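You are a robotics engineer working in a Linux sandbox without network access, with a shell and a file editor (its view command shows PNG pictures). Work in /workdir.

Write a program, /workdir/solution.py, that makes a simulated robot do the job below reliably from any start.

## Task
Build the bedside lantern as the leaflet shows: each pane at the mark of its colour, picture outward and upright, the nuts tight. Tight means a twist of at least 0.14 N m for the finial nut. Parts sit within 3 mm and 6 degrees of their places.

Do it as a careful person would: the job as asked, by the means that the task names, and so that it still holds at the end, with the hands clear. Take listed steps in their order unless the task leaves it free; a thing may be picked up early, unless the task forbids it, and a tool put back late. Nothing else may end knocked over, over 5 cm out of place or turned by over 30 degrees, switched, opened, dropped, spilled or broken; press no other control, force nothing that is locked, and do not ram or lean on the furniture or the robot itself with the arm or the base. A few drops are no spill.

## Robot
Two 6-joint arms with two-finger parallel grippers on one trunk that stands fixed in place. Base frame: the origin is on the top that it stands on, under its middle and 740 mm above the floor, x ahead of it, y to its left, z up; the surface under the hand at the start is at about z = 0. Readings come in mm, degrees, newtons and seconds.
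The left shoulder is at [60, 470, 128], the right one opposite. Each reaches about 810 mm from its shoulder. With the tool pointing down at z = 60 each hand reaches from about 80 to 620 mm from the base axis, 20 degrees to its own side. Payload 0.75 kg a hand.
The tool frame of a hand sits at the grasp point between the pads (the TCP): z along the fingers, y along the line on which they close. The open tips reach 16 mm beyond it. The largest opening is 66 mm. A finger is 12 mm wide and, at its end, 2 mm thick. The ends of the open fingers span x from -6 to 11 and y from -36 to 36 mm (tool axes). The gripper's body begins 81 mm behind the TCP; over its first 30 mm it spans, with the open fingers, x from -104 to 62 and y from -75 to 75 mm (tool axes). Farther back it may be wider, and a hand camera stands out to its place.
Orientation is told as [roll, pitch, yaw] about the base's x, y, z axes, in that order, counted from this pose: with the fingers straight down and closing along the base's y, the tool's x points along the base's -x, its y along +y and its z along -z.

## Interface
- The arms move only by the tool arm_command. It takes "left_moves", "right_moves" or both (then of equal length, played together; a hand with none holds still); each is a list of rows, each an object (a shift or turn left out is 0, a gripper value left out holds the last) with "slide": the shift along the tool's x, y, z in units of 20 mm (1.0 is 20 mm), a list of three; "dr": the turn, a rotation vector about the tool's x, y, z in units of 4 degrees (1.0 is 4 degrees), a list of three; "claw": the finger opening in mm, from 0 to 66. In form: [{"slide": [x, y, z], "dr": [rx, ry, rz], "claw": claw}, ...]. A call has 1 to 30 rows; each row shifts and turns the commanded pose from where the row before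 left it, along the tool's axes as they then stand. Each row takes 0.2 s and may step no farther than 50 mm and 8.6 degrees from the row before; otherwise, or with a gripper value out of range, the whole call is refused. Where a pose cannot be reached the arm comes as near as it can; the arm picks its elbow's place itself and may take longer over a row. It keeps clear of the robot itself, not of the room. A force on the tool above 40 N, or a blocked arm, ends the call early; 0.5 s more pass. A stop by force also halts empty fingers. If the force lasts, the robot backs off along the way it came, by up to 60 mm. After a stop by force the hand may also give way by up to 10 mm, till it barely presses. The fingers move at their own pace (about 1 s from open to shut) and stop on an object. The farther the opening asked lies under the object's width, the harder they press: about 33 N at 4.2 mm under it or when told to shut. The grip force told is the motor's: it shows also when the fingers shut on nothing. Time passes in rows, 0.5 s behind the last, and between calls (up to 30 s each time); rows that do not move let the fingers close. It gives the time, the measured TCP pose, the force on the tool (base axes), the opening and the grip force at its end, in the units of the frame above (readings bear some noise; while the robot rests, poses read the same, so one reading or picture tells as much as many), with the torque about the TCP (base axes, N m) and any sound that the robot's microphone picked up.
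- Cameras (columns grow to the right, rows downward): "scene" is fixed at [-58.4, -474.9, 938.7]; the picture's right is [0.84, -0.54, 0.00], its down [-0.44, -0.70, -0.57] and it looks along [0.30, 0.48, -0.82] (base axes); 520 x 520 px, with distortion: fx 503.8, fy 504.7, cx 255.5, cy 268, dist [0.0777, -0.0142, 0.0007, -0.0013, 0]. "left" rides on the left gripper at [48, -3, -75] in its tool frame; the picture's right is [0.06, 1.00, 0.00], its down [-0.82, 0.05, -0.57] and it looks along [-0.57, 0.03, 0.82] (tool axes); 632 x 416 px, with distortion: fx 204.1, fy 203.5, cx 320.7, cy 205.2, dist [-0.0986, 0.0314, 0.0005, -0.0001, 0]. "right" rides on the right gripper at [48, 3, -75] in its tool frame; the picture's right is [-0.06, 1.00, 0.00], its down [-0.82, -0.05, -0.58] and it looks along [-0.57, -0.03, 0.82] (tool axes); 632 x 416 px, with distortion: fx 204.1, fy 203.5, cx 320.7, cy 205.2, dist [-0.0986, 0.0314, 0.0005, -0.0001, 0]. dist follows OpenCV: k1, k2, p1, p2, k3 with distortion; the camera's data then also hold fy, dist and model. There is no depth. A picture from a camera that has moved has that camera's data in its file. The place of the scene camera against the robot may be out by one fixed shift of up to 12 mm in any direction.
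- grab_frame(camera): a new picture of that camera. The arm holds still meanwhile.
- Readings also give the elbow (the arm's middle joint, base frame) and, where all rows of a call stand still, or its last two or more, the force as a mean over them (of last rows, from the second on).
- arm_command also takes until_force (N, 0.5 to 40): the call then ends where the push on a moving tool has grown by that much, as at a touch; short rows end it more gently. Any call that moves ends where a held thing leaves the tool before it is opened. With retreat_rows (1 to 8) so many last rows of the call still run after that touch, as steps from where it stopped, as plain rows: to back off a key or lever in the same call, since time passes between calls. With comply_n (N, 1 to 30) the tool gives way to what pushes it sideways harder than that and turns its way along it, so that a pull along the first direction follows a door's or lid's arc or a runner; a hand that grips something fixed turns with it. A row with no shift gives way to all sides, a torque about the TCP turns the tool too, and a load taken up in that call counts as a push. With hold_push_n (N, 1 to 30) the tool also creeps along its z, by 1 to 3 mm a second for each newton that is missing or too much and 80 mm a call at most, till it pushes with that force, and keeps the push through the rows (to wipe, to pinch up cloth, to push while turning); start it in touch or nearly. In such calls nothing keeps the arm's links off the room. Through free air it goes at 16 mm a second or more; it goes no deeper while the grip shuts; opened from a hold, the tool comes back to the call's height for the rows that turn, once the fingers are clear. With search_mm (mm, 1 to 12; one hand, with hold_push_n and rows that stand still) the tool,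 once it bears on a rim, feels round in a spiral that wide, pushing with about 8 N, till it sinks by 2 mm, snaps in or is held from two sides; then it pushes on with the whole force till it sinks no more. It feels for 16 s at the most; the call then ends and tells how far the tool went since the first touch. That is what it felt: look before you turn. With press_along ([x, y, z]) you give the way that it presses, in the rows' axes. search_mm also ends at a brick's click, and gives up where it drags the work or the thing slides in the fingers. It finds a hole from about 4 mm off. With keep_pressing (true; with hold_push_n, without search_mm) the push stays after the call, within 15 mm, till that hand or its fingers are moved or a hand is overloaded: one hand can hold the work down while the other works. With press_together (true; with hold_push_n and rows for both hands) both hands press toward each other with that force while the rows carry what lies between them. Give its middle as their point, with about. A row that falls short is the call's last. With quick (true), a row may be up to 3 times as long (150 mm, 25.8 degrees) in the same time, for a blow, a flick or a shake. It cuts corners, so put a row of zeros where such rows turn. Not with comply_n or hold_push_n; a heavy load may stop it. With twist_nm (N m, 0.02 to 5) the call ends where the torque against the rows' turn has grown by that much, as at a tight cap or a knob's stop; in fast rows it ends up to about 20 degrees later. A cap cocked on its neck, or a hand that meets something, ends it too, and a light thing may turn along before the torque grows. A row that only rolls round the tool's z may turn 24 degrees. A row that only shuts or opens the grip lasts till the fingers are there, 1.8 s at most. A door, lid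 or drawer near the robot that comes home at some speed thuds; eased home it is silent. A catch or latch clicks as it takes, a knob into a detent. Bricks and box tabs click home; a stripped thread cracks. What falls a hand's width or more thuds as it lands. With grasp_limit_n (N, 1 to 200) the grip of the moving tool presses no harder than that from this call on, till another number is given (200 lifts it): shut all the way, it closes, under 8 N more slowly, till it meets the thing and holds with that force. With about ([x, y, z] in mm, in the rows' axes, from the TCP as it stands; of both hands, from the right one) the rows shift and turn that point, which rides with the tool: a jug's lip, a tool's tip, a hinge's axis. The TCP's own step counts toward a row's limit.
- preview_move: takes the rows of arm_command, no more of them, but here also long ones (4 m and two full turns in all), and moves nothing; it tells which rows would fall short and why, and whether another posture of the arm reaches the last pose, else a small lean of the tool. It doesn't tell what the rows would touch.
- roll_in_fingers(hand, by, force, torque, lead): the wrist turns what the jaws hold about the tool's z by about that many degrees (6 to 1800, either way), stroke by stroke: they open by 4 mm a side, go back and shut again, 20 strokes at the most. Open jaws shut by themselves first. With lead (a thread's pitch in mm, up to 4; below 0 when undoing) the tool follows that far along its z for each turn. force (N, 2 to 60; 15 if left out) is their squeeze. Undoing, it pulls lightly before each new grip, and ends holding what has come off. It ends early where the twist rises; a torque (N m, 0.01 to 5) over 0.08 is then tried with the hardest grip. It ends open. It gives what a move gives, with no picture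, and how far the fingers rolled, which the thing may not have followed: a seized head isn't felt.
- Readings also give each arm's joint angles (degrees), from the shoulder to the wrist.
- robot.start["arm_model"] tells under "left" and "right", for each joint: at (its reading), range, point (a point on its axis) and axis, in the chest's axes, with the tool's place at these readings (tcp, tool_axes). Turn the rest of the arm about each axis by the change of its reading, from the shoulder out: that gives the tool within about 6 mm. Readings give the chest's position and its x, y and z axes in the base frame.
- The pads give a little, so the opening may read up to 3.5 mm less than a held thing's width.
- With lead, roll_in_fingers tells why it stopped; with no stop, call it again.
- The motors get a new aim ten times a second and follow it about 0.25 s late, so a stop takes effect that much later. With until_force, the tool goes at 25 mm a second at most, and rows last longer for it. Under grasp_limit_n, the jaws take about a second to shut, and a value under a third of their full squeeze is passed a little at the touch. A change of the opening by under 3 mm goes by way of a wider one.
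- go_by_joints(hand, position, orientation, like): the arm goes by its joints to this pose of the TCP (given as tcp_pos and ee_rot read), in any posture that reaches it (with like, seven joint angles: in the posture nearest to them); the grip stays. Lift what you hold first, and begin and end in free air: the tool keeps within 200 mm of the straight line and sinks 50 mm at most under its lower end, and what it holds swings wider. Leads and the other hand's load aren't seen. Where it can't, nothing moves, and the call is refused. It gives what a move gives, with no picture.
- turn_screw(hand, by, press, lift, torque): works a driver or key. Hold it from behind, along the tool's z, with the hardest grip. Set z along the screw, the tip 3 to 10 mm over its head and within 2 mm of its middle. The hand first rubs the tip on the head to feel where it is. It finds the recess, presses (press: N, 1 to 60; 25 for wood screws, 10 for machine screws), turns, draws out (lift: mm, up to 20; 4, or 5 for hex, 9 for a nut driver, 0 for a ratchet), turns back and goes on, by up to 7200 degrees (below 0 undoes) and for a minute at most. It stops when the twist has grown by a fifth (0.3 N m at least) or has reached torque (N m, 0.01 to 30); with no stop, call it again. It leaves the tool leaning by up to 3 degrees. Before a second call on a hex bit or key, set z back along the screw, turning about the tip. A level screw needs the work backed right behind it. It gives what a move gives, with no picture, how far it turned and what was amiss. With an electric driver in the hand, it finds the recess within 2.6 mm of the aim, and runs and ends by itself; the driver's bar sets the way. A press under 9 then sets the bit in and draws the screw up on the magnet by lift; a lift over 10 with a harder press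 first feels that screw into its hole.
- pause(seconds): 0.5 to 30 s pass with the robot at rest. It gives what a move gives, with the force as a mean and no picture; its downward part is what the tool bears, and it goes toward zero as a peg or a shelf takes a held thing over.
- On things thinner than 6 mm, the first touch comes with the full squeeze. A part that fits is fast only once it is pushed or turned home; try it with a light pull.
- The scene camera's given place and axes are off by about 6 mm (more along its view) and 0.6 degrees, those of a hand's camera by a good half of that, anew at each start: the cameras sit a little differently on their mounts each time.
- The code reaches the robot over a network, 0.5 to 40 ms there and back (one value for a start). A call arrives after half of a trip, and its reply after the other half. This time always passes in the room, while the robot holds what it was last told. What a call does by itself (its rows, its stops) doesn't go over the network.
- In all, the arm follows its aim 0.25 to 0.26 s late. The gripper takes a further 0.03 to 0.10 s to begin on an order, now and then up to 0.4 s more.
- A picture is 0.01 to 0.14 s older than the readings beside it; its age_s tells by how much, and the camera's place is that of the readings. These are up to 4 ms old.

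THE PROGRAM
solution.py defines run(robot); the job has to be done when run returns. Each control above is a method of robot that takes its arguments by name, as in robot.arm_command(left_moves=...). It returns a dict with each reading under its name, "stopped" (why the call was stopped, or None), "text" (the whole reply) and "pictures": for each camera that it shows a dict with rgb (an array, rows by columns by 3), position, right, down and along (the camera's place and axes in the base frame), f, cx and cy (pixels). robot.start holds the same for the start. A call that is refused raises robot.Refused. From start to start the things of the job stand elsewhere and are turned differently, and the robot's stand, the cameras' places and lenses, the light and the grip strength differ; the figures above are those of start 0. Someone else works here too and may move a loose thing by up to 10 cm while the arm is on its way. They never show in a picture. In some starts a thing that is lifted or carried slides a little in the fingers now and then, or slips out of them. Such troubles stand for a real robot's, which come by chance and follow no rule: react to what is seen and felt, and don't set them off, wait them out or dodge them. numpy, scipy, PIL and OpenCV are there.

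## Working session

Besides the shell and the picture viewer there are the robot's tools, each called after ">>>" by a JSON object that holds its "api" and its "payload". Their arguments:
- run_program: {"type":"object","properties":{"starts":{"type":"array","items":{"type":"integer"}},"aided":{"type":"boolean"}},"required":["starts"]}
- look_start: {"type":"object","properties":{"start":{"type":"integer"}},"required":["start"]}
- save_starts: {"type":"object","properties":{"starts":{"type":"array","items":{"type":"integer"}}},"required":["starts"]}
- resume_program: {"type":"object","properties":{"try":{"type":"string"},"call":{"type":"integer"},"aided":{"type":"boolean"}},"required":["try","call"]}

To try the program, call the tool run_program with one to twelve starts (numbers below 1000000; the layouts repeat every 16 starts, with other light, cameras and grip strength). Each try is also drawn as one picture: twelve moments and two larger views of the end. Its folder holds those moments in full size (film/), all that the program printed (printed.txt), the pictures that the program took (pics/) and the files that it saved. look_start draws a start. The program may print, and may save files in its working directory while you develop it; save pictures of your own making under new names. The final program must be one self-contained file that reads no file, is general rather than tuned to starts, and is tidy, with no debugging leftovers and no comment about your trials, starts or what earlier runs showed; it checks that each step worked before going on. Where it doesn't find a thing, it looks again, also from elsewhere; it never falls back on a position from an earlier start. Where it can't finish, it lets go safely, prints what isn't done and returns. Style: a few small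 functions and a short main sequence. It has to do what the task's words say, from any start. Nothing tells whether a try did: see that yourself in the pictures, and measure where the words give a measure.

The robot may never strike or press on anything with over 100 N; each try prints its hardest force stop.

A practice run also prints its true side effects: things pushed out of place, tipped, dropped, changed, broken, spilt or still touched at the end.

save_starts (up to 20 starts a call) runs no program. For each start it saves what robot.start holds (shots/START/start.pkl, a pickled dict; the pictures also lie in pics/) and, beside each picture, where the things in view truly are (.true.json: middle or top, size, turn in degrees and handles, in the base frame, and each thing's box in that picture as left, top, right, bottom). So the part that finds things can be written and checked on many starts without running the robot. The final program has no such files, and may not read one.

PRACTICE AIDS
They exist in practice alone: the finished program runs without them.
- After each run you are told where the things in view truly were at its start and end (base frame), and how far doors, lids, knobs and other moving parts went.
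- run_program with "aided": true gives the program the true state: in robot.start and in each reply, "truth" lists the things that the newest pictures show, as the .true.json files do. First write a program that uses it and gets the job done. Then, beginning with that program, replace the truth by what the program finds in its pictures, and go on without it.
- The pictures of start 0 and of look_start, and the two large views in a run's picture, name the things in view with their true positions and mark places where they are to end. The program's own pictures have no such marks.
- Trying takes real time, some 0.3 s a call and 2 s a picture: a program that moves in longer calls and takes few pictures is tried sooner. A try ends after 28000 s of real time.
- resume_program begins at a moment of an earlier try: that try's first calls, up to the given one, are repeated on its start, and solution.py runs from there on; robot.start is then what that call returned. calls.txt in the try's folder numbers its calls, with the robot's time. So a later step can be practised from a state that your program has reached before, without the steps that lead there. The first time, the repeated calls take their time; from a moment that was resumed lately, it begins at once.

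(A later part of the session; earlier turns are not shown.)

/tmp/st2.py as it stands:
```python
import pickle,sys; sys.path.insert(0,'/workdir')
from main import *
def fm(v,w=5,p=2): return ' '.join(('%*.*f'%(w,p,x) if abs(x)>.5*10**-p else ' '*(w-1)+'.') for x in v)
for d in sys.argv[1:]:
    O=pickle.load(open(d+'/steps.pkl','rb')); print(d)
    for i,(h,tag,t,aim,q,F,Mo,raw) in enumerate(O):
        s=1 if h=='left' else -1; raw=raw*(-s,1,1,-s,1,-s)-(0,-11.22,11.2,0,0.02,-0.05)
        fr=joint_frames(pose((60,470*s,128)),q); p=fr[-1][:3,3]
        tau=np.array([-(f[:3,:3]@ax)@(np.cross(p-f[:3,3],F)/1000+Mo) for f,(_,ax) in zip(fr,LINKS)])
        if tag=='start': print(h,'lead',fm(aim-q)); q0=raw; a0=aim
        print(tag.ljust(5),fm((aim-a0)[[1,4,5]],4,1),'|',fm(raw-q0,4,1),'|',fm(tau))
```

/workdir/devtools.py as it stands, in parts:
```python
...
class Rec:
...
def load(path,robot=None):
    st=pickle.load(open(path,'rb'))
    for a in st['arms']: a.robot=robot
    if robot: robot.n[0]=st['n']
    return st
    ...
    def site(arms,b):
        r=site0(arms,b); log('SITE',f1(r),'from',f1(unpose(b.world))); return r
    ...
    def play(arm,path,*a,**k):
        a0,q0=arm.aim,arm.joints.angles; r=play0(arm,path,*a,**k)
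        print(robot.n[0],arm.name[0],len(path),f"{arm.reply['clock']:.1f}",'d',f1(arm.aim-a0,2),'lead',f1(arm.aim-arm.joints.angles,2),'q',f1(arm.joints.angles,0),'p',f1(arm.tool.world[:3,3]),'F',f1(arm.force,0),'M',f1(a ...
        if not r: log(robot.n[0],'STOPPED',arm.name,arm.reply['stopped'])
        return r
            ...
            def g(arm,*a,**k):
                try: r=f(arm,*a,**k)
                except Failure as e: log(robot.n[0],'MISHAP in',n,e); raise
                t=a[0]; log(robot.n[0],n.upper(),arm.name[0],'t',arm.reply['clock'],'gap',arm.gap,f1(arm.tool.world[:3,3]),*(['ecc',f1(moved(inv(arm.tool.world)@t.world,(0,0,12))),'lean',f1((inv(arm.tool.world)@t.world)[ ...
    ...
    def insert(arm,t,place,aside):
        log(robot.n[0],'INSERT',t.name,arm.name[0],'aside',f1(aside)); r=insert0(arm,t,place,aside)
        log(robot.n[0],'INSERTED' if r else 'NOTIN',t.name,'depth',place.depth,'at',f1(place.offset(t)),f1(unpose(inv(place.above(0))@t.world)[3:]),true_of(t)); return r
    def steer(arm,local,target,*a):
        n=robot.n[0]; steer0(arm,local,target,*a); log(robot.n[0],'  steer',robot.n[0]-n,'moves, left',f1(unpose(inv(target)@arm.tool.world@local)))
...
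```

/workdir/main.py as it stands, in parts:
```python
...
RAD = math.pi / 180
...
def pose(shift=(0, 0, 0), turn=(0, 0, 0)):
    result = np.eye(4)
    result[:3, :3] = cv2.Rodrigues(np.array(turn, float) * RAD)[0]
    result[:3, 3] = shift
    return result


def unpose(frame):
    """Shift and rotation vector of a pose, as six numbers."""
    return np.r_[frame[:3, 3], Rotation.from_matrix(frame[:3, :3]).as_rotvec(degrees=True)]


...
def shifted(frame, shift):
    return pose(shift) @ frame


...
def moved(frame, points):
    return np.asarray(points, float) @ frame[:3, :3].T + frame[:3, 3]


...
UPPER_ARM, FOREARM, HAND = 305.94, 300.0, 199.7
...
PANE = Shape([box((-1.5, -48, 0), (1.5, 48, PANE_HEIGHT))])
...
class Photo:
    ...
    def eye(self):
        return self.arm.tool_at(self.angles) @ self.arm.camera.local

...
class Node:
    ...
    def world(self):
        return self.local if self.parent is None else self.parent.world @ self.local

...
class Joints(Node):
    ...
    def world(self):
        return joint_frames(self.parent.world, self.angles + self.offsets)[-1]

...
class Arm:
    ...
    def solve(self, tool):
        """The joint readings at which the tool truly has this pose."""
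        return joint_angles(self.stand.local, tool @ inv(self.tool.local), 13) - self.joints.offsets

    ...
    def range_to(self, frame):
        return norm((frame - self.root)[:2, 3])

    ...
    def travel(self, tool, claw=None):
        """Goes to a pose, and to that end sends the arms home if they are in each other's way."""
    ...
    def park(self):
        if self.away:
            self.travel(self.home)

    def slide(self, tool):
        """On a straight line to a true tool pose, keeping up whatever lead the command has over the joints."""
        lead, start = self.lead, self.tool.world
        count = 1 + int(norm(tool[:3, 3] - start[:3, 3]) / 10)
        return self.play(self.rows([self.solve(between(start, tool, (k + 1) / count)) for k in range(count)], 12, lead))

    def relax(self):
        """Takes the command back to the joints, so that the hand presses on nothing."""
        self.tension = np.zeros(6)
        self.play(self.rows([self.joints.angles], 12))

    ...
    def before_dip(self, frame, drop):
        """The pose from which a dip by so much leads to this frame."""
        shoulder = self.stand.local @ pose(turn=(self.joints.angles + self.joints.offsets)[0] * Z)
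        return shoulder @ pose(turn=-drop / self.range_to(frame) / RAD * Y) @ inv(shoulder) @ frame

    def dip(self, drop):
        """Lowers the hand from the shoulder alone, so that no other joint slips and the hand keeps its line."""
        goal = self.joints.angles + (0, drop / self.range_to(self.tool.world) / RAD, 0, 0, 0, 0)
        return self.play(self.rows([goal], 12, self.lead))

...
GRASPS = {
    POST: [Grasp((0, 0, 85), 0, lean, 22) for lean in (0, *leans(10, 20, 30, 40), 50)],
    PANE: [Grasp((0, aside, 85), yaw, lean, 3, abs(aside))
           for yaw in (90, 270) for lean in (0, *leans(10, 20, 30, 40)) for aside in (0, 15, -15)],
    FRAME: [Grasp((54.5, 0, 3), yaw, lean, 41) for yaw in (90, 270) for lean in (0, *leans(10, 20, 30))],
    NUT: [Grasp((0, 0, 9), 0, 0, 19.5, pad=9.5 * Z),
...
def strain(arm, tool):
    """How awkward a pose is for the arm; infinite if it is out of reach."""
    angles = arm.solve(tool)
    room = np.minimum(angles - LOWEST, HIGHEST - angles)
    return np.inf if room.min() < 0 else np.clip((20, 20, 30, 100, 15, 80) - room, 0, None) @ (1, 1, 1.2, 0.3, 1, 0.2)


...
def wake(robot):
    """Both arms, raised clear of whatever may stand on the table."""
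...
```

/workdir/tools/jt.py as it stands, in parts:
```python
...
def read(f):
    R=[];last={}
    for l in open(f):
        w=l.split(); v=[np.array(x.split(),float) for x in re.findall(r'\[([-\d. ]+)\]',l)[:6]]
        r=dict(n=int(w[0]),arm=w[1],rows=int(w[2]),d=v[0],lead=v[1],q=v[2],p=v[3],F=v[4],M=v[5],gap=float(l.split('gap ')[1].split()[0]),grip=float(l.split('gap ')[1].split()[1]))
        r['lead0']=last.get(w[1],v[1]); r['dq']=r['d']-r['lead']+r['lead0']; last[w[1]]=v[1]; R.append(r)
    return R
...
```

```bash
cd /workdir; python3 /tmp/st2.py runs/047_start103
```

```text
runs/047_start103
left lead -0.21  0.11 -0.70  0.16  0.30  0.08
start    .    .    . |    .    .    .    .    .    . | -0.40  1.66  1.76 -0.18  0.59 -0.01
j2     0.1    .    . |    .  0.3  0.1    .  0.1 -0.1 |  0.16 -0.03 -1.32  0.06 -1.09 -0.02
j2     0.2    .    . |    .  0.4  0.1    .  0.3 -0.1 | -0.24 -0.19 -1.50 -0.07 -1.22  0.04
j2     0.3    .    . |    .  0.5  0.1    .  0.3 -0.1 |  0.21  0.69 -0.13  0.13 -0.58     .
j2     0.4    .    . |    .  0.6  0.1    .  0.2 -0.1 | -0.23  0.16 -0.73 -0.08 -0.84  0.02
j2     0.5    .    . |    .  0.6  0.1    .    . -0.1 | -0.30  0.75  0.64 -0.13  0.07 -0.04
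j2     0.6    .    . |    .  0.8  0.1  0.1 -0.1 -0.1 | -0.22  0.10 -1.04 -0.05 -0.93     .
j2     0.7    .    . | -0.1  1.0  0.1  0.2    .    . | -0.01 -0.53 -1.55  0.01 -1.01     .
j2     0.8    .    . | -0.1  1.0  0.1  0.2    .    . | -0.14  1.12  0.30 -0.07 -0.39  0.03
j2     0.9    .    . | -0.1  1.0  0.1  0.2 -0.1    . | -0.14  1.41  1.34 -0.08  0.35 -0.02
j2     1.0    .    . | -0.1  1.0  0.2  0.2 -0.3    . | -0.15  1.03  1.07 -0.04  0.30 -0.02
j2     1.1    .    . | -0.1  1.6  0.1  0.2  0.3    . | -0.11 -1.22 -2.86 -0.01 -1.81 -0.01
j2     1.2    .    . | -0.1  1.6  0.1  0.2  0.3    . |  0.07 -0.02 -0.72  0.01 -0.74  0.01
j2     1.3    .    . | -0.1  1.6  0.1  0.2  0.2    . | -0.09 -0.47 -1.34     . -1.04     .
j2     1.4    .    . | -0.1  1.6  0.1  0.2    .    . | -0.09  1.23  0.96     .  0.12  0.01
j2     1.5    .    . | -0.1  1.6  0.1  0.2 -0.2    . |  0.37  0.66  0.94  0.14  0.37  0.01
j2     1.6    .    . | -0.1  1.6  0.2  0.2 -0.2    . |  0.07  1.23  1.28  0.01  0.41 -0.03
j5     1.6  0.1    . | -0.1  2.1  0.2  0.2  0.4    . | -0.30 -0.85 -2.04 -0.12 -1.32  0.02
j5     1.6  0.2    . | -0.1  2.1  0.1  0.2  0.4    . | -0.20 -0.16 -1.01 -0.07 -0.84 -0.03
j5     1.6  0.3    . | -0.1  2.1  0.1  0.2  0.4    . | -0.09  0.16 -0.81 -0.01 -0.82     .
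j5     1.6  0.4    . | -0.1  2.1  0.1  0.2  0.4    . |     .  0.04 -0.01  0.02 -0.10     .
j5     1.6  0.5    . | -0.1  2.1  0.1  0.2  0.4    . |  0.31  0.17  0.38  0.11  0.18     .
j5     1.6  0.6    . | -0.1  2.1  0.2  0.2  0.5    . |  0.36  0.28  0.36  0.15  0.29 -0.03
j5     1.6  0.7    . | -0.1  2.1  0.2  0.2  0.5    . |  0.24  0.25  0.17  0.06  0.13 -0.02
j5     1.6  0.8    . | -0.1  2.1  0.2  0.2  0.5    . | -0.02  0.24  0.26 -0.05  0.20     .
j5     1.6  0.9    . | -0.1  2.1  0.2  0.2  0.8    . |  0.28 -0.12 -0.71  0.15 -0.48     .
j5     1.6  1.0    . | -0.1  2.1  0.2  0.2  0.9    . | -0.56  0.01 -0.68 -0.23 -0.55 -0.03
j5     1.6  1.1    . | -0.1  2.1  0.2  0.2  1.2 -0.1 | -0.13 -0.59 -1.66 -0.07 -1.10 -0.03
j5     1.6  1.2    . | -0.1  2.1  0.1  0.2  1.2 -0.1 |  0.32 -0.33 -1.12  0.12 -0.78 -0.02
j5     1.6  1.3    . | -0.1  2.1  0.1  0.2  1.2 -0.1 | -0.14 -0.28 -1.25 -0.01 -0.93  0.03
j5     1.6  1.4    . | -0.1  2.1  0.1  0.2  1.2 -0.1 | -0.20 -0.37 -0.95 -0.02 -0.60 -0.02
j5     1.6  1.5    . | -0.1  2.2    .  0.2  1.7 -0.1 | -0.13 -0.54 -1.43 -0.01 -0.96  0.02
j5     1.6  1.6    . | -0.1  2.2    .  0.2  1.7 -0.1 |  0.13 -0.47 -1.13  0.09 -0.71 -0.02
j5     1.6  1.5    . | -0.1  2.2    .  0.2  1.7 -0.1 | -0.29  0.14 -0.56 -0.09 -0.56  0.01
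j5     1.6  1.4    . | -0.1  2.2    .  0.2  1.7 -0.1 | -0.11 -0.18 -0.74     . -0.56     .
j5     1.6  1.3    . | -0.1  2.2 -0.1  0.2  1.7 -0.1 |  0.22 -0.74 -2.33  0.08 -1.70 -0.01
j5     1.6  1.2    . | -0.1  2.2 -0.1  0.2  1.4 -0.1 |  0.01  0.48  0.25  0.01 -0.14  0.04
j5     1.6  1.1    . | -0.1  2.2    .  0.2  1.4 -0.1 | -0.61  0.37  0.34 -0.22     . -0.01
j5     1.6  1.0    . | -0.1  2.2 -0.1  0.2  1.4 -0.1 |  0.08 -0.54 -1.54  0.05 -1.03 -0.02
j5     1.6  0.9    . | -0.1  2.2 -0.1  0.2  1.2 -0.1 |  0.21  0.80  0.70  0.06  0.09 -0.04
j5     1.6  0.8    . | -0.1  2.2    .  0.2  1.2 -0.1 | -0.27  0.12  0.15 -0.06 -0.04     .
j5     1.6  0.7    . | -0.1  2.2 -0.1  0.2  1.2 -0.1 | -0.07 -0.34 -1.10     . -0.86  0.02
j5     1.6  0.6    . | -0.1  2.2 -0.1  0.2  1.1 -0.1 |  0.24  0.27 -0.53  0.11 -0.71 -0.01
j5     1.6  0.5    . | -0.1  2.3 -0.1  0.2  1.1 -0.1 | -0.14 -0.12 -0.58 -0.09 -0.55 -0.01
j5     1.6  0.4    . | -0.1  2.3 -0.1  0.2  1.1 -0.1 | -0.30 -0.20 -0.76 -0.10 -0.67  0.01
j5     1.6  0.3    . | -0.1  2.3 -0.1  0.2  1.1 -0.1 |  0.03 -0.37 -1.51  0.03 -1.21 -0.03
j5     1.6  0.2    . | -0.1  2.3 -0.1  0.4  0.4 -0.1 | -0.51  1.28  1.65 -0.20  0.70 -0.03
j5     1.6  0.1    . | -0.1  2.3    .  0.4  0.4 -0.1 | -0.33  0.62  2.00 -0.19  1.40 -0.03
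j5     1.6    .    . | -0.1  2.3    .  0.4  0.4 -0.1 | -0.25 -0.20 -0.41 -0.13 -0.30 -0.03
j6     1.6    .  0.1 | -0.1  2.3    .  0.4  0.3 -0.1 |  0.37     . -0.36  0.12 -0.35 -0.03
j6     1.6    .  0.2 | -0.1  2.3    .  0.4  0.3 -0.1 | -0.09  0.09 -0.20 -0.02 -0.29  0.04
j6     1.6    .  0.3 | -0.1  2.3    .  0.4    .  0.2 | -0.24  1.25  2.10 -0.12  1.12  0.04
j6     1.6    .  0.4 | -0.1  2.3    .  0.4    .  0.2 |  0.06  1.05  2.06 -0.02  1.21     .
j6     1.6    .  0.5 | -0.1  2.3  0.1  0.4    .  0.2 | -0.36  0.89  1.63 -0.17  0.89  0.01
j6     1.6    .  0.6 | -0.1  2.3  0.1  0.4    .  0.2 | -0.01  1.12  1.61 -0.04  0.75     .
j6     1.6    .  0.7 | -0.1  2.3  0.1  0.4    .  0.2 | -0.10  1.21  1.64 -0.08  0.75 -0.02
j6     1.6    .  0.8 | -0.1  2.3  0.1  0.1    .  0.7 | -0.51  0.05  0.11 -0.27  0.15  0.01
j6     1.6    .  0.9 | -0.1  2.3  0.1  0.1    .  0.7 |  0.46  0.03 -0.18  0.09 -0.10 -0.01
j6     1.6    .  1.0 | -0.1  2.3  0.1  0.2    .  1.0 |  0.03 -0.05 -0.01  0.09  0.10  0.01
j6     1.6    .  1.1 | -0.1  2.3  0.1  0.2    .  1.0 | -0.33 -0.40 -0.72 -0.06 -0.35     .
j6     1.6    .  1.2 | -0.1  2.3  0.1  0.2    .  1.0 | -0.06 -0.65 -0.63     . -0.16     .
j6     1.6    .  1.3 | -0.1  2.3  0.1  0.2    .  1.0 | -0.30  0.13 -0.16 -0.04 -0.14  0.02
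j6     1.6    .  1.4 | -0.1  2.3  0.1  0.3    .  1.0 | -0.20 -0.30 -0.39  0.02 -0.12  0.01
j2     1.9    .  1.4 | -0.1  2.3  0.1  0.3    .  1.3 | -0.26  0.01 -1.25 -0.13 -1.04  0.01
j2     2.3    .  1.4 | -0.1  2.3  0.1  0.2 -0.2  1.3 |  0.05  1.08  0.55 -0.02 -0.18  0.03
j2     2.6    .  1.4 | -0.1  2.8  0.1  0.2    .  1.3 |  0.25  1.01  0.27  0.10 -0.31 -0.03
j2     3.0    .  1.4 | -0.1  3.5  0.1  0.2  0.4  1.3 | -0.33 -1.48 -3.07 -0.12 -1.90  0.01
j2     3.3    .  1.4 | -0.1  3.5  0.1  0.2  0.1  1.3 | -0.33  0.95  0.67 -0.16 -0.01 -0.01
j2     3.7    .  1.4 | -0.1  3.8  0.3  0.1 -0.2  1.3 | -0.32  0.15 -0.76 -0.21 -0.66  0.02
j2     4.0    .  1.4 | -0.1  4.0  0.3  0.3 -0.2  1.3 | -0.26  0.52 -0.02 -0.02 -0.32  0.04
j2     4.4    .  1.4 | -0.1  4.5  0.3  0.3 -0.1  1.3 | -0.11  0.52 -0.48 -0.03 -0.69 -0.02
j2d    4.7    .  1.4 | -0.1  5.0  0.3  0.2 -0.1  1.5 |  0.13 -0.24 -1.36  0.04 -1.06 -0.03
j2d    5.1    .  1.4 | -0.1  5.1  0.6  0.1 -0.4  1.4 |  0.11  1.31  1.52  0.01  0.58 -0.02
j2d    5.4    .  1.4 | -0.1  5.7  0.5  0.2 -0.1  1.5 | -0.03 -0.86 -2.29  0.05 -1.51     .
j2d    5.8    .  1.4 | -0.1  5.8  0.5  0.2 -0.1  1.4 | -0.47  0.10 -0.47 -0.19 -0.58     .
j2d    6.1    .  1.4 | -0.1  6.6  0.5  0.2 -0.2  1.7 | -0.08  0.45  1.23 -0.09  0.78 -0.02
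j2d    6.5    .  1.4 | -0.1  6.8  0.4  0.2 -0.1  1.8 | -0.07 -0.44 -1.87 -0.04 -1.36 -0.05
j2d    6.8    .  1.4 | -0.1  7.0  0.4  0.2 -0.1  1.5 | -0.17  0.15 -1.02 -0.11 -0.98 -0.02
j2d    7.2    .  1.4 | -0.1  7.4  0.5  0.2    .  1.4 | -0.07  0.09 -0.66 -0.05 -0.66 -0.04
j5d    7.2  0.3  1.4 | -0.1  7.5  0.5  0.2  0.1  1.4 |  0.18 -0.05 -1.05  0.10 -0.82  0.02
j5d    7.2  0.6  1.4 | -0.1  7.5  0.5  0.2  0.2  1.4 | -0.05  0.47  0.21 -0.02  0.03  0.01
j5d    7.2  0.9  1.4 | -0.1  7.5  0.7  0.2  0.8  1.3 |  0.16 -0.62 -1.85  0.04 -1.22 -0.01
j5d    7.2  0.6  1.4 | -0.1  7.5  0.7  0.2  0.6  1.5 | -0.25  0.27 -0.52 -0.12 -0.70 -0.02
j5d    7.2  0.3  1.4 | -0.1  7.5  0.7  0.2  0.5  1.3 |  0.01 -0.13 -1.27 -0.02 -1.18  0.01
j5d    7.2    .  1.4 | -0.1  7.6  0.5  0.2    .  1.4 | -0.66 -0.10 -0.65 -0.27 -0.62 -0.01
j5d    7.2  0.2  1.4 | -0.1  7.6  0.6  0.2  0.1  1.7 |  0.02  0.43 -0.30  0.04 -0.42  0.04
j5d    7.2    .  1.4 | -0.1  7.6  0.6  0.2 -0.2  1.6 |  0.15  0.29 -0.11  0.15 -0.20     .
right lead  0.01 -0.11 -0.76  0.18  0.16  0.05
start    .    .    . |    .    .    .    .    .    . | -0.16  1.67  1.20 -0.10  0.21  0.04
j2     0.1    .    . |    .  0.4    .  0.3  0.1  0.1 |  0.46 -0.78 -2.15  0.17 -1.71  0.01
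j2     0.2    .    . |    .  0.4    .  0.3  0.1  0.1 |  0.15  0.02 -0.64  0.01 -0.72  0.03
j2     0.3    .    . |    .  0.4    .  0.3    .  0.1 | -0.52  1.44  1.15 -0.25  0.30 -0.02
j2     0.4    .    . |    .  0.7    .  0.3  0.1  0.1 |  0.22 -1.29 -2.84     . -2.15 -0.02
j2     0.5    .    . |    .  0.8 -0.1  0.3  0.3  0.1 |  0.13 -0.02 -0.74  0.05 -0.79  0.01
j2     0.6    .    . |    .  0.8 -0.1  0.3  0.3  0.1 |  0.47  0.33 -0.01  0.15 -0.29 -0.04
j2     0.7    .    . |    .  0.8    .  0.3    .  0.1 | -0.03  1.21  1.21 -0.05  0.49  0.01
j2     0.8    .    . |    .  0.8  0.1  0.3 -0.1  0.1 | -0.03  1.54  1.26 -0.04  0.35  0.02
j2     0.9    .    . |    .  1.2    .  0.3  0.1  0.1 | -0.13 -0.98 -2.36 -0.04 -1.80  0.01
j2     1.0    .    . |    .  1.2    .  0.3  0.1  0.1 |  0.05  0.67 -0.03  0.01 -0.44 -0.05
j2     1.1    .    . |    .  1.2  0.1  0.3    .  0.1 | -0.09  1.07  0.86 -0.07  0.19 -0.01
j2     1.2    .    . |    .  1.2  0.2  0.3 -0.2  0.1 |  0.58  1.64  1.40  0.21  0.44     .
j2     1.3    .    . |    .  1.6    .  0.3  0.2  0.1 |  0.15 -0.80 -2.19  0.02 -1.76 -0.02
j2     1.4    .    . |    .  1.6    .  0.3  0.2  0.1 | -0.42  0.27 -0.26 -0.15 -0.46 -0.03
j2     1.5    .    . |    .  1.6  0.1  0.3  0.1  0.1 |  0.06  0.75  0.81 -0.02  0.31 -0.02
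j2     1.6    .    . |    .  1.6  0.2  0.3 -0.1  0.1 |  0.49  1.58  1.31  0.16  0.38 -0.01
j5     1.6  0.1    . |    .  1.6  0.2  0.3 -0.1  0.1 |  0.17  1.17  1.10  0.03  0.39 -0.03
j5     1.6  0.2    . |    .  1.7  0.2  0.3  0.1  0.1 |  0.26 -0.46 -1.68  0.07 -1.36     .
j5     1.6  0.3    . |    .  1.7  0.2  0.3  0.1  0.1 | -0.07 -0.29 -1.50 -0.02 -1.29     .
j5     1.6  0.4    . |    .  1.8  0.2  0.3  0.1  0.1 | -0.49  0.28 -0.56 -0.16 -0.60  0.04
j5     1.6  0.5    . |    .  1.8  0.2  0.3  0.2  0.1 |  0.11  0.02 -0.85  0.01 -0.78  0.02
j5     1.6  0.6    . |    .  1.8  0.2  0.3  0.6  0.1 | -0.21 -0.98 -2.01 -0.07 -1.43     .
j5     1.6  0.7    . |    .  1.8  0.2  0.3  0.6  0.1 | -0.11 -0.73 -1.82 -0.07 -1.38  0.02
j5     1.6  0.8    . |    .  1.8  0.2  0.3  0.6  0.1 | -0.15 -1.03 -1.83 -0.06 -1.22  0.02
j5     1.6  0.9    . |    .  1.8  0.2  0.3  0.6  0.1 | -0.08  0.68  0.63 -0.07  0.28 -0.03
j5     1.6  1.0    . |    .  2.0    .  0.3  1.2  0.1 | -0.17 -1.34 -2.93 -0.08 -2.21     .
j5     1.6  1.1    . |    .  2.0 -0.1  0.3  1.3  0.1 | -0.28 -0.60 -1.37 -0.15 -1.04 -0.01
j5     1.6  1.2    . |    .  2.0 -0.1  0.3  1.3  0.1 | -0.04 -0.62 -1.43  0.02 -1.07  0.02
j5     1.6  1.3    . |    .  2.0 -0.1  0.3  1.3  0.1 | -0.06  1.17  1.28 -0.06  0.66 -0.01
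j5     1.6  1.4    . |    .  2.0    .  0.3  1.3  0.1 | -0.49  0.99  1.25 -0.13  0.72     .
j5     1.6  1.5    . |    .  2.0    .  0.3  1.3  0.1 |  0.25  0.22 -0.10  0.02 -0.15 -0.01
j5     1.6  1.6    . |    .  2.0    .  0.3  1.3  0.1 |  0.04 -0.23 -0.35 -0.04 -0.15 -0.01
j5     1.6  1.5    . |    .  2.0    .  0.3  1.3  0.1 |  0.20  0.40  0.07  0.01 -0.05 -0.02
j5     1.6  1.4    . |    .  2.0    .  0.3  1.3  0.1 | -0.21  0.29 -0.16 -0.07 -0.22  0.03
j5     1.6  1.3    . |    .  2.0    .  0.3  1.3  0.1 | -0.42 -0.32 -0.45 -0.17 -0.21  0.02
j5     1.6  1.2    . |    .  2.1 -0.2  0.3  1.6  0.1 |  0.45 -1.13 -2.74  0.09 -2.13 -0.03
j5     1.6  1.1    . |    .  2.1 -0.2  0.3  1.6  0.1 |  0.12 -1.33 -2.61 -0.01 -1.88 -0.01
j5     1.6  1.0    . |    .  2.1 -0.2  0.2  1.4  0.1 | -0.12  0.55  0.11 -0.12 -0.32 -0.02
j5     1.6  0.9    . |    .  2.1 -0.2  0.2  1.4  0.1 |  0.16  0.25 -0.21  0.01 -0.47  0.01
j5     1.6  0.8    . |    .  2.1 -0.2  0.2  1.4  0.1 | -0.44 -0.28 -1.45 -0.23 -1.42 -0.05
j5     1.6  0.7    . |    .  2.1 -0.3  0.2  1.4  0.1 |  0.28 -0.20 -1.35     . -1.35  0.02
j5     1.6  0.6    . |    .  2.1 -0.2  0.2  1.3  0.1 |  0.47  1.01  0.31  0.11 -0.35  0.01
j5     1.6  0.5    . |    .  2.1 -0.3  0.2  1.3  0.1 | -0.04  0.21 -0.69 -0.10 -0.93 -0.02
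j5     1.6  0.4    . |    .  2.1  0.5  0.1  0.1  0.1 |  0.49  0.12  0.28  0.10  0.18     .
j5     1.6  0.3    . |    .  2.1  0.5  0.1  0.1  0.1 |  0.14 -0.07 -0.15 -0.01 -0.14 -0.03
j5     1.6  0.2    . |    .  2.1  0.5  0.1  0.1  0.1 |  0.31 -0.54 -0.44  0.05 -0.17 -0.01
j5     1.6  0.1    . |    .  2.1  0.5  0.1  0.1  0.1 | -0.11 -1.27 -1.95 -0.09 -1.27  0.01
j5     1.6    .    . |    .  2.1  0.5  0.1  0.1  0.1 | -0.20 -1.11 -1.80 -0.14 -1.20  0.02
j6     1.6    .  0.1 |    .  2.1  0.4  0.1  0.1  0.1 |  0.10 -0.85 -1.40 -0.05 -0.92 -0.03
j6     1.6    .  0.2 |    .  2.1  0.4  0.1  0.1  0.1 |  0.06 -0.71 -1.50 -0.03 -1.13     .
j6     1.6    .  0.3 |    .  2.1  0.4  0.2  0.1  0.4 |     . -1.69 -2.43  0.09 -1.53  0.05
j6     1.6    .  0.4 |    .  2.1  0.4  0.2  0.1  0.4 |  0.20 -1.03 -1.81  0.11 -1.26  0.04
j6     1.6    .  0.5 |    .  2.1  0.3  0.2  0.1  0.4 | -0.27 -0.99 -1.66 -0.01 -1.11  0.06
j6     1.6    .  0.6 |    .  2.1  0.3  0.2  0.1  0.4 | -0.62 -0.46 -1.44 -0.16 -1.16  0.01
j6     1.6    .  0.7 |    .  2.1  0.3  0.2  0.1  0.4 | -0.10 -1.59 -2.00  0.02 -1.14  0.02
j6     1.6    .  0.8 |    .  2.1  0.3  0.3  0.1  0.6 | -0.04 -0.07 -0.40  0.04 -0.40  0.02
j6     1.6    .  0.9 |    .  2.1  0.3  0.3  0.1  0.6 |  0.19 -0.20 -0.57  0.12 -0.51  0.02
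j6     1.6    .  1.0 |    .  2.1  0.3  0.3  0.1  0.6 |  0.27 -0.33 -0.77  0.15 -0.65  0.04
j6     1.6    .  1.1 |    .  2.1  0.2  0.3  0.1  0.6 | -0.02 -0.76 -0.83  0.06 -0.48  0.05
j6     1.6    .  1.2 |    .  2.1  0.2  0.4  0.1  0.9 |  0.01 -0.64 -0.90  0.08 -0.61  0.03
j6     1.6    .  1.3 |    .  2.1  0.2  0.4  0.1  0.9 | -0.22 -0.65 -0.85 -0.03 -0.54  0.05
j6     1.6    .  1.4 |    .  2.2  0.2  0.4  0.1  0.9 | -0.26  0.08 -0.57 -0.04 -0.67  0.02
j2     2.0    .  1.4 |    .  2.2  0.2  0.3  0.2  1.1 |  0.22 -0.77 -2.33  0.01 -1.88  0.03
j2     2.3    .  1.4 |    .  2.2  0.2  0.3  0.1  1.2 | -0.06  0.72 -0.15 -0.06 -0.67 -0.01
j2     2.7    .  1.4 |    .  2.8  0.2  0.2    .  1.6 |  0.17 -0.82 -2.44 -0.02 -1.97     .
j2     3.0    .  1.4 |    .  3.1  0.2  0.2  0.1  1.6 | -0.15 -0.81 -2.44 -0.10 -1.98  0.01
j2     3.4    .  1.4 |    .  3.3  0.2  0.2    .  1.6 |  0.08  0.62  0.09  0.01 -0.37     .
j2     3.7    .  1.4 |    .  3.8  0.2  0.2    .  1.6 |  0.38  0.15 -0.18  0.15 -0.34  0.02
j2     4.1    .  1.4 |    .  4.1  0.4  0.2    .  1.6 |  0.22 -1.04 -2.66  0.06 -2.09  0.01
j2     4.4    .  1.4 |    .  4.2  0.4  0.2 -0.1  1.6 |  0.32  0.82  0.38  0.13 -0.16 -0.01
j2d    4.8    .  1.4 |    .  4.9  0.3  0.2    .  1.7 | -0.21 -0.33 -1.27 -0.06 -1.09 -0.04
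j2d    5.1    .  1.4 |    .  5.1  0.3  0.3    .  1.3 | -0.06  0.51 -0.60  0.02 -0.99  0.01
j2d    5.5    .  1.4 |  0.1  5.6 -0.3  0.4  0.2  1.5 |  0.07  5.48  4.35  0.02  1.40 -0.03
j2d    5.8    .  1.4 |  0.1  5.6 -0.3  0.4  0.2  1.5 | -0.18  4.71  2.89 -0.07  0.32 -0.03
j2d    6.2    .  1.4 |  0.1  5.6 -0.3  0.3  0.2  1.6 | -0.54  4.94  2.20 -0.21 -0.47     .
j2d    6.5    .  1.4 |  0.1  5.7 -0.6  0.3  0.4  1.2 | -0.02  4.88  0.76  0.04 -1.84  0.02
j2d    6.9    .  1.4 |  0.1  5.9 -1.0  0.4  0.5  1.5 |  0.06  6.89  2.00 -0.01 -1.62 -0.01
j2d    7.2    .  1.4 |  0.1  5.9 -0.8  0.4  0.2  1.6 | -0.20  9.98  6.23 -0.13  0.89 -0.01
j5d    7.2  0.3  1.4 |  0.1  6.1 -1.2  0.5  0.7  1.3 | -0.05  7.96  2.70  0.03 -1.48  0.05
j5d    7.2  0.6  1.4 |  0.1  7.0 -0.4  0.3  0.4  1.5 | -0.11  1.78 -0.03  0.03 -0.91  0.02
j5d    7.2  0.9  1.4 |  0.1  7.4 -0.6  0.3  1.0  1.6 |  0.13  3.81  3.20  0.08  1.14 -0.01
j5d    7.2  0.6  1.4 |  0.1  7.5 -0.7  0.3  1.0  1.7 | -0.39  0.37 -1.69 -0.16 -1.85  0.04
j5d    7.2  0.3  1.4 |  0.1  7.4 -0.6  0.3  0.9  1.6 |  0.34  2.60  1.75  0.08  0.27 -0.01
j5d    7.2    .  1.4 |  0.1  7.5 -0.6  0.3  0.9  1.6 | -0.46  1.61 -0.55 -0.19 -1.48     .
j5d    7.2  0.2  1.4 |  0.1  7.5 -0.3  0.2  0.4  1.7 |  0.08  3.22  2.93  0.07  1.19  0.02
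j5d    7.2    .  1.4 |  0.1  7.5 -0.3  0.3  0.4  1.4 | -0.28  1.27 -0.49 -0.08 -1.19  0.04
```

```bash
cd /workdir; cat > solution.py <<'E'
import sys; sys.path.insert(0,"/workdir")
from devtools import *
E6=np.eye(6)
def run(robot):
    arms=wake(robot); out=[]; rng=np.random.default_rng(int(abs(robot.start['left_tcp_pos'][0])*10))
    for arm in arms:
        arm.other.park()
        for trial in range(16):
            variant='ABCD'[trial%4]
            if variant=='A':
                while True:
                    k=rng.integers(4); site=pose((235,8,147),(rng.uniform(-12,12)+90*k)*Z)@pose((55,0,0)); g=min((GRASPS[PANE][i] for i in range(0,len(GRASPS[PANE]),3)),key=lambda g:strain(arm,site@g.tool)+strain(arm,shifted(site@g.tool,35*Z))+g.cost)
                    if strain(arm,shifted(site@g.tool,35*Z))<25: break
                local=inv(g.tool)
                arm.travel(shifted(site@g.tool,(45*Z+rng.normal(size=3)*(20,20,0))),3)
            target=shifted(site,rng.normal(size=3)*(2,2,1)); H=[]
            def off():
                o=np.r_[((arm.tool.world@local)-target)[:3,3],unpose(arm.tool.world@local@inv(target))[5]]; H.append(o); return o
            arm.relax(); arm.slide(shifted(target,35*Z)@g.tool)
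            for height in (22,14,8):
                if off()[2]>height: arm.slide(arm.before_dip(target,height)@g.tool)
            def nudge(dq,dither):
                a=arm.aim+dq; arm.play([a+E6[5]*dither,a] if dither else [a])
            def correction(goal):
                tool=arm.tool.world; frame,wrist=tool@local,moved(tool,-HAND*Z)
                error = np.r_[(goal - frame)[:2, 3], 0, 0.8 * unpose(goal @ inv(frame))[5]]
                effect = np.c_[np.cross(np.eye(3), frame[:3, 3] - wrist) * RAD * (1, 1, 0.3), 0.8 * Z].T
                turn = np.linalg.lstsq(effect, error)[0]
                return norm(effect@turn),arm.solve(pose(wrist, turn) @ pose(-wrist) @ tool)-arm.solve(tool)
            if variant=='A':
                for height in (3,-1.5):
                    play0=arm.play; arm.play=lambda *a,**k:(play0(*a,**k),off())[0]
                    arm.steer(local,arm.before_dip(target,off()[2]),0.4); arm.dip(max(off()[2]-height,0)); del arm.play
                for _ in range(4):
                    if off()[2]>-1: arm.dip(3)
            else:
                gain,dither={'B':(1,1.2),'C':(0.65,1.2),'D':(0.65,0)}[variant]; tries=0
                for _ in range(30):
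                    if (h:=off()[2])<-1: break
                    size,dq=correction(arm.before_dip(target,h))
                    if size>0.45+0.05*max(h-3,0)**2+0.05*tries: nudge(gain*dq,dither); tries+=1
                    else: nudge(0.5*dq+E6[1]*min(max(h-2,3.5),5)/arm.range_to(target)/RAD,dither); tries=0
            off(); out.append((arm.name,variant,np.array(H),target,arm.joints.angles))
            pickle.dump(out,open('trials.pkl','wb'))
E
cat > /tmp/tr.py <<'E'
import pickle,sys,glob,numpy as np
np.set_printoptions(suppress=True,linewidth=200,precision=1)
S={}
for d in glob.glob('runs/%s_*'%sys.argv[1]):
    for h,v,H,T,q in pickle.load(open(d+'/trials.pkl','rb')):
        H=H[np.r_[True,abs(np.diff(H,axis=0)).max(1)>1e-6]]
        i=np.argmax(H[:,2]<-.5)
        if i==0: print('never',v,H[-1]); continue
        t=(H[i-1,2]+.5)/(H[i-1,2]-H[i,2]); e=H[i-1]+t*(H[i]-H[i-1])
        S.setdefault(v,[]).append((np.hypot(*e[:2]),np.hypot(*H[i,:2]),np.hypot(*H[i-1,:2]),abs(e[3]),len(H),H[i-1,2],H[i,2]))
for v in sorted(S):
    A=np.array(S[v]); print(v,len(A),'mean (at,after,before,yaw,calls,h0,h1)',A.mean(0).round(2).tolist(),'share<1: %.2f <1.4: %.2f'%((A[:,0]<1).mean(),(A[:,0]<1.4).mean())); print('  ',np.sort(A[:,0]))
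E
```

```text
(no output)
```

>>> {"api": "run_program", "payload": {"starts": [103,106,96], "aided": true}}

```text
start 103: the program ran to its end; ended at 442 s after 462 calls; force stops 0; side effects: none; picture: runs/048_start103/film.png
truly, at the start (base frame, mm): lantern base middle [244.0, -11.0, 86.0], turned -78.0 degrees; battery candle middle [305.0, -451.0, 29.0], turned -153.0 degrees; corner post middle [125.0, 140.0, 69.0], turned -90.0 degrees; corner post middle [125.0, 206.0, 69.0], turned -90.0 degrees; corner post middle [125.0, 272.0, 69.0], turned -90.0 degrees; corner post middle [125.0, 338.0, 69.0], turned -90.0 degrees; lantern pane middle [343.0, 305.0, 67.0], turned -90.0 degrees; lantern pane middle [225.0, 170.0, 67.0], turned -90.0 degrees; lantern pane middle [223.0, 305.0, 67.0], turned -90.0 degrees; lantern pane middle [343.0, 170.0, 67.0], turned -90.0 degrees; top frame middle [310.0, -205.0, 25.0], turned -90.0 degrees; lantern roof middle [18.0, -128.0, 22.0], turned -159.0 degrees; finial nut middle [149.0, -351.0, 21.0], turned 11.0 degrees; finial nut middle [254.0, -372.0, 21.0], turned -67.0 degrees; finial nut middle [311.0, -335.0, 21.0], turned 90.0 degrees; finial nut middle [506.0, -262.0, 12.0], turned 16.0 degrees
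truly, at the end (base frame, mm): lantern base middle [244.0, -11.0, 86.0], turned -78.0 degrees; battery candle middle [305.0, -451.0, 29.0], turned -153.0 degrees; corner post middle [125.0, 140.0, 69.0], turned -90.0 degrees; corner post middle [125.0, 206.0, 69.0], turned -90.0 degrees; corner post middle [125.0, 272.0, 69.0], turned -90.0 degrees; corner post middle [125.0, 338.0, 69.0], turned -90.0 degrees; lantern pane middle [343.0, 305.0, 67.0], turned -90.0 degrees; lantern pane middle [225.0, 170.0, 67.0], turned -90.0 degrees; lantern pane middle [223.0, 305.0, 67.0], turned -90.0 degrees; lantern pane middle [343.0, 170.0, 67.0], turned -90.0 degrees; top frame middle [310.0, -205.0, 25.0], turned -90.0 degrees; lantern roof middle [18.0, -128.0, 22.0], turned -159.0 degrees; finial nut middle [254.0, -372.0, 21.0], turned -67.0 degrees; finial nut middle [311.0, -335.0, 21.0], turned 90.0 degrees; finial nut middle [506.0, -262.0, 12.0], turned 16.0 degrees; lantern project board middle [245.0, 0.0, 11.0], turned -90.0 degrees

start 106: the program ran to its end; ended at 446 s after 484 calls; force stops 0; side effects: none; picture: runs/048_start106/film.png
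truly, at the start (base frame, mm): lantern base middle [381.0, -13.0, 86.0], turned 72.0 degrees; battery candle middle [154.0, -48.0, 33.0], turned 116.0 degrees; corner post middle [225.0, 140.0, 69.0], turned -90.0 degrees; corner post middle [225.0, 206.0, 69.0], turned -90.0 degrees; corner post middle [225.0, 272.0, 69.0], turned -90.0 degrees; corner post middle [225.0, 338.0, 69.0], turned -90.0 degrees; lantern pane middle [443.0, 305.0, 67.0], turned -90.0 degrees; lantern pane middle [325.0, 170.0, 67.0], turned -90.0 degrees; lantern pane middle [323.0, 305.0, 67.0], turned -90.0 degrees; lantern pane middle [443.0, 170.0, 67.0], turned -90.0 degrees; top frame middle [410.0, -205.0, 25.0], turned -90.0 degrees; lantern roof middle [205.0, -317.0, 31.0], turned 150.0 degrees; finial nut middle [335.0, -331.0, 21.0], turned 67.0 degrees; finial nut middle [379.0, -380.0, 21.0], turned -180.0 degrees; finial nut middle [482.0, -336.0, 21.0], turned 45.0 degrees; finial nut middle [498.0, -384.0, 21.0], turned -85.0 degrees
truly, at the end (base frame, mm): lantern base middle [381.0, -13.0, 86.0], turned 72.0 degrees; battery candle middle [154.0, -48.0, 33.0], turned 116.0 degrees; corner post middle [225.0, 140.0, 69.0], turned -90.0 degrees; corner post middle [225.0, 206.0, 69.0], turned -90.0 degrees; corner post middle [225.0, 272.0, 69.0], turned -90.0 degrees; corner post middle [225.0, 338.0, 69.0], turned -90.0 degrees; lantern pane middle [443.0, 305.0, 67.0], turned -90.0 degrees; lantern pane middle [325.0, 170.0, 67.0], turned -90.0 degrees; lantern pane middle [323.0, 305.0, 67.0], turned -90.0 degrees; lantern pane middle [443.0, 170.0, 67.0], turned -90.0 degrees; top frame middle [410.0, -205.0, 25.0], turned -90.0 degrees; lantern roof middle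 [205.0, -317.0, 31.0], turned 150.0 degrees; finial nut middle [335.0, -331.0, 21.0], turned 67.0 degrees; finial nut middle [379.0, -380.0, 21.0], turned -180.0 degrees; finial nut middle [482.0, -336.0, 21.0], turned 45.0 degrees; finial nut middle [498.0, -384.0, 21.0], turned -85.0 degrees

start 96: the program ran to its end; ended at 477 s after 513 calls; force stops 0; side effects: none; picture: runs/048_start96/film.png
truly, at the start (base frame, mm): lantern base middle [273.0, 27.0, 86.0], turned -102.0 degrees; battery candle middle [123.0, -88.0, 29.0], turned -31.0 degrees; corner post middle [225.0, 190.0, 69.0], turned -90.0 degrees; corner post middle [225.0, 256.0, 69.0], turned -90.0 degrees; corner post middle [225.0, 322.0, 69.0], turned -90.0 degrees; corner post middle [225.0, 388.0, 69.0], turned -90.0 degrees; lantern pane middle [443.0, 355.0, 67.0], turned -90.0 degrees; lantern pane middle [325.0, 220.0, 67.0], turned -90.0 degrees; lantern pane middle [323.0, 355.0, 67.0], turned -90.0 degrees; lantern pane middle [443.0, 220.0, 67.0], turned -90.0 degrees; top frame middle [410.0, -155.0, 25.0], turned -90.0 degrees; lantern roof middle [315.0, -412.0, 22.0], turned -30.0 degrees; finial nut middle [210.0, -181.0, 21.0], turned 118.0 degrees; finial nut middle [241.0, -264.0, 21.0], turned 110.0 degrees; finial nut middle [388.0, -286.0, 21.0], turned -164.0 degrees; finial nut middle [456.0, -323.0, 21.0], turned 27.0 degrees
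truly, at the end (base frame, mm): lantern base middle [273.0, 27.0, 86.0], turned -102.0 degrees; battery candle middle [123.0, -88.0, 29.0], turned -31.0 degrees; corner post middle [225.0, 190.0, 69.0], turned -90.0 degrees; corner post middle [225.0, 256.0, 69.0], turned -90.0 degrees; corner post middle [225.0, 322.0, 69.0], turned -90.0 degrees; corner post middle [225.0, 388.0, 69.0], turned -90.0 degrees; lantern pane middle [443.0, 355.0, 67.0], turned -90.0 degrees; lantern pane middle [325.0, 220.0, 67.0], turned -90.0 degrees; lantern pane middle [323.0, 355.0, 67.0], turned -90.0 degrees; lantern pane middle [443.0, 220.0, 67.0], turned -90.0 degrees; top frame middle [410.0, -155.0, 25.0], turned -90.0 degrees; lantern roof middle [315.0, -412.0, 22.0], turned -30.0 degrees; finial nut middle [210.0, -181.0, 21.0], turned 118.0 degrees; finial nut middle [241.0, -264.0, 21.0], turned 110.0 degrees; finial nut middle [388.0, -286.0, 21.0], turned -164.0 degrees; finial nut middle [456.0, -323.0, 21.0], turned 27.0 degrees
```

```bash
cd /workdir; python3 /tmp/tr.py 048
```

```text
A 24 mean (at,after,before,yaw,calls,h0,h1) [1.49, 1.66, 1.22, 0.11, 14.83, 1.74, -2.45] share<1: 0.33 <1.4: 0.50
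   [0.2 0.5 0.5 0.5 0.6 0.7 0.8 0.9 1.1 1.1 1.2 1.3 1.5 1.5 1.7 1.9 1.9 2.  2.1 2.3 2.5 2.7 3.  3.2]
B 24 mean (at,after,before,yaw,calls,h0,h1) [0.54, 0.82, 0.39, 0.12, 11.0, 1.26, -1.85] share<1: 0.92 <1.4: 1.00
   [0.2 0.2 0.2 0.2 0.3 0.3 0.3 0.3 0.3 0.4 0.4 0.4 0.5 0.5 0.6 0.6 0.7 0.7 0.8 0.8 1.  1.  1.2 1.3]
C 24 mean (at,after,before,yaw,calls,h0,h1) [0.48, 0.63, 0.51, 0.11, 12.71, 0.76, -1.88] share<1: 0.96 <1.4: 0.96
   [0.1 0.1 0.1 0.1 0.2 0.2 0.2 0.3 0.3 0.4 0.4 0.4 0.5 0.5 0.5 0.5 0.6 0.6 0.6 0.7 0.8 0.8 0.9 1.4]
D 24 mean (at,after,before,yaw,calls,h0,h1) [0.66, 0.85, 0.88, 0.11, 15.92, 0.44, -1.51] share<1: 0.88 <1.4: 0.92
   [0.2 0.2 0.2 0.2 0.3 0.4 0.4 0.4 0.5 0.5 0.5 0.6 0.6 0.6 0.8 0.8 0.8 0.9 0.9 0.9 0.9 1.  1.4 1.9]
```

```bash
cd /workdir; python3 - <<'E'
s=open('solution.py').read()
s=s.replace("a=arm.aim+dq; arm.play([a+E6[5]*dither,a] if dither else [a])","a=arm.aim; r=E6[5]; arm.play({'A':[a+dq+r,a+dq],'B':[a+1.5*r,a+dq],'C':[a+r,a+dq-.7*r,a+dq],'D':[a+dq+.7*r,a+dq]}[variant])")
s=s.replace("            if variant=='A':\n                for height in (3,-1.5)","            if 0:\n                for height in (3,-1.5)")
s=s.replace("gain,dither={'B':(1,1.2),'C':(0.65,1.2),'D':(0.65,0)}[variant]","gain,dither=0.8,0").replace("*10))","*11))")
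open('solution.py','w').write(s)
E
cat > /tmp/parts.py <<'E'
import glob,sys,collections
S=collections.defaultdict(list)
for d in sorted(glob.glob('runs/%s_*'%sys.argv[1])):
    for l in open(d+'/log.txt'):
        if ' INSERT ' in l: first='[0.0 0.0 0.0]' in l; w=0
        if 'WIGGLE' in l: w=1
        if 'INSERTED' in l or 'NOTIN' in l:
            a=l.split(); i=a.index('depth'); S[a[i-1],a[i+1],first].append(('INSERTED' in l,w))
        if 'THREAD' in l: S['thread','',True].append(('True' in l,0))
for k in sorted(S): v=S[k]; print(k,len(v),'ok',sum(a for a,b in v),'ok with wiggle',sum(a and b for a,b in v))
E
python3 /tmp/parts.py 043
```

```text
('candle', '0', True) 4 ok 4 ok with wiggle 0
('candle', '4', False) 1 ok 1 ok with wiggle 0
('candle', '4', True) 9 ok 8 ok with wiggle 0
('frame', '16', True) 8 ok 8 ok with wiggle 2
('nut', '0', True) 22 ok 22 ok with wiggle 0
('nut', '3.3', False) 11 ok 11 ok with wiggle 2
('nut', '3.3', True) 34 ok 33 ok with wiggle 2
('pane', '116', False) 25 ok 12 ok with wiggle 1
('pane', '116', True) 40 ok 27 ok with wiggle 0
('pane', '16', False) 10 ok 1 ok with wiggle 1
('pane', '16', True) 2 ok 0 ok with wiggle 0
('post', '136', False) 1 ok 1 ok with wiggle 0
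('post', '136', True) 35 ok 34 ok with wiggle 0
('roof', '0', True) 5 ok 5 ok with wiggle 0
('roof', '6', True) 8 ok 8 ok with wiggle 1
('thread', '', True) 44 ok 32 ok with wiggle 0
```

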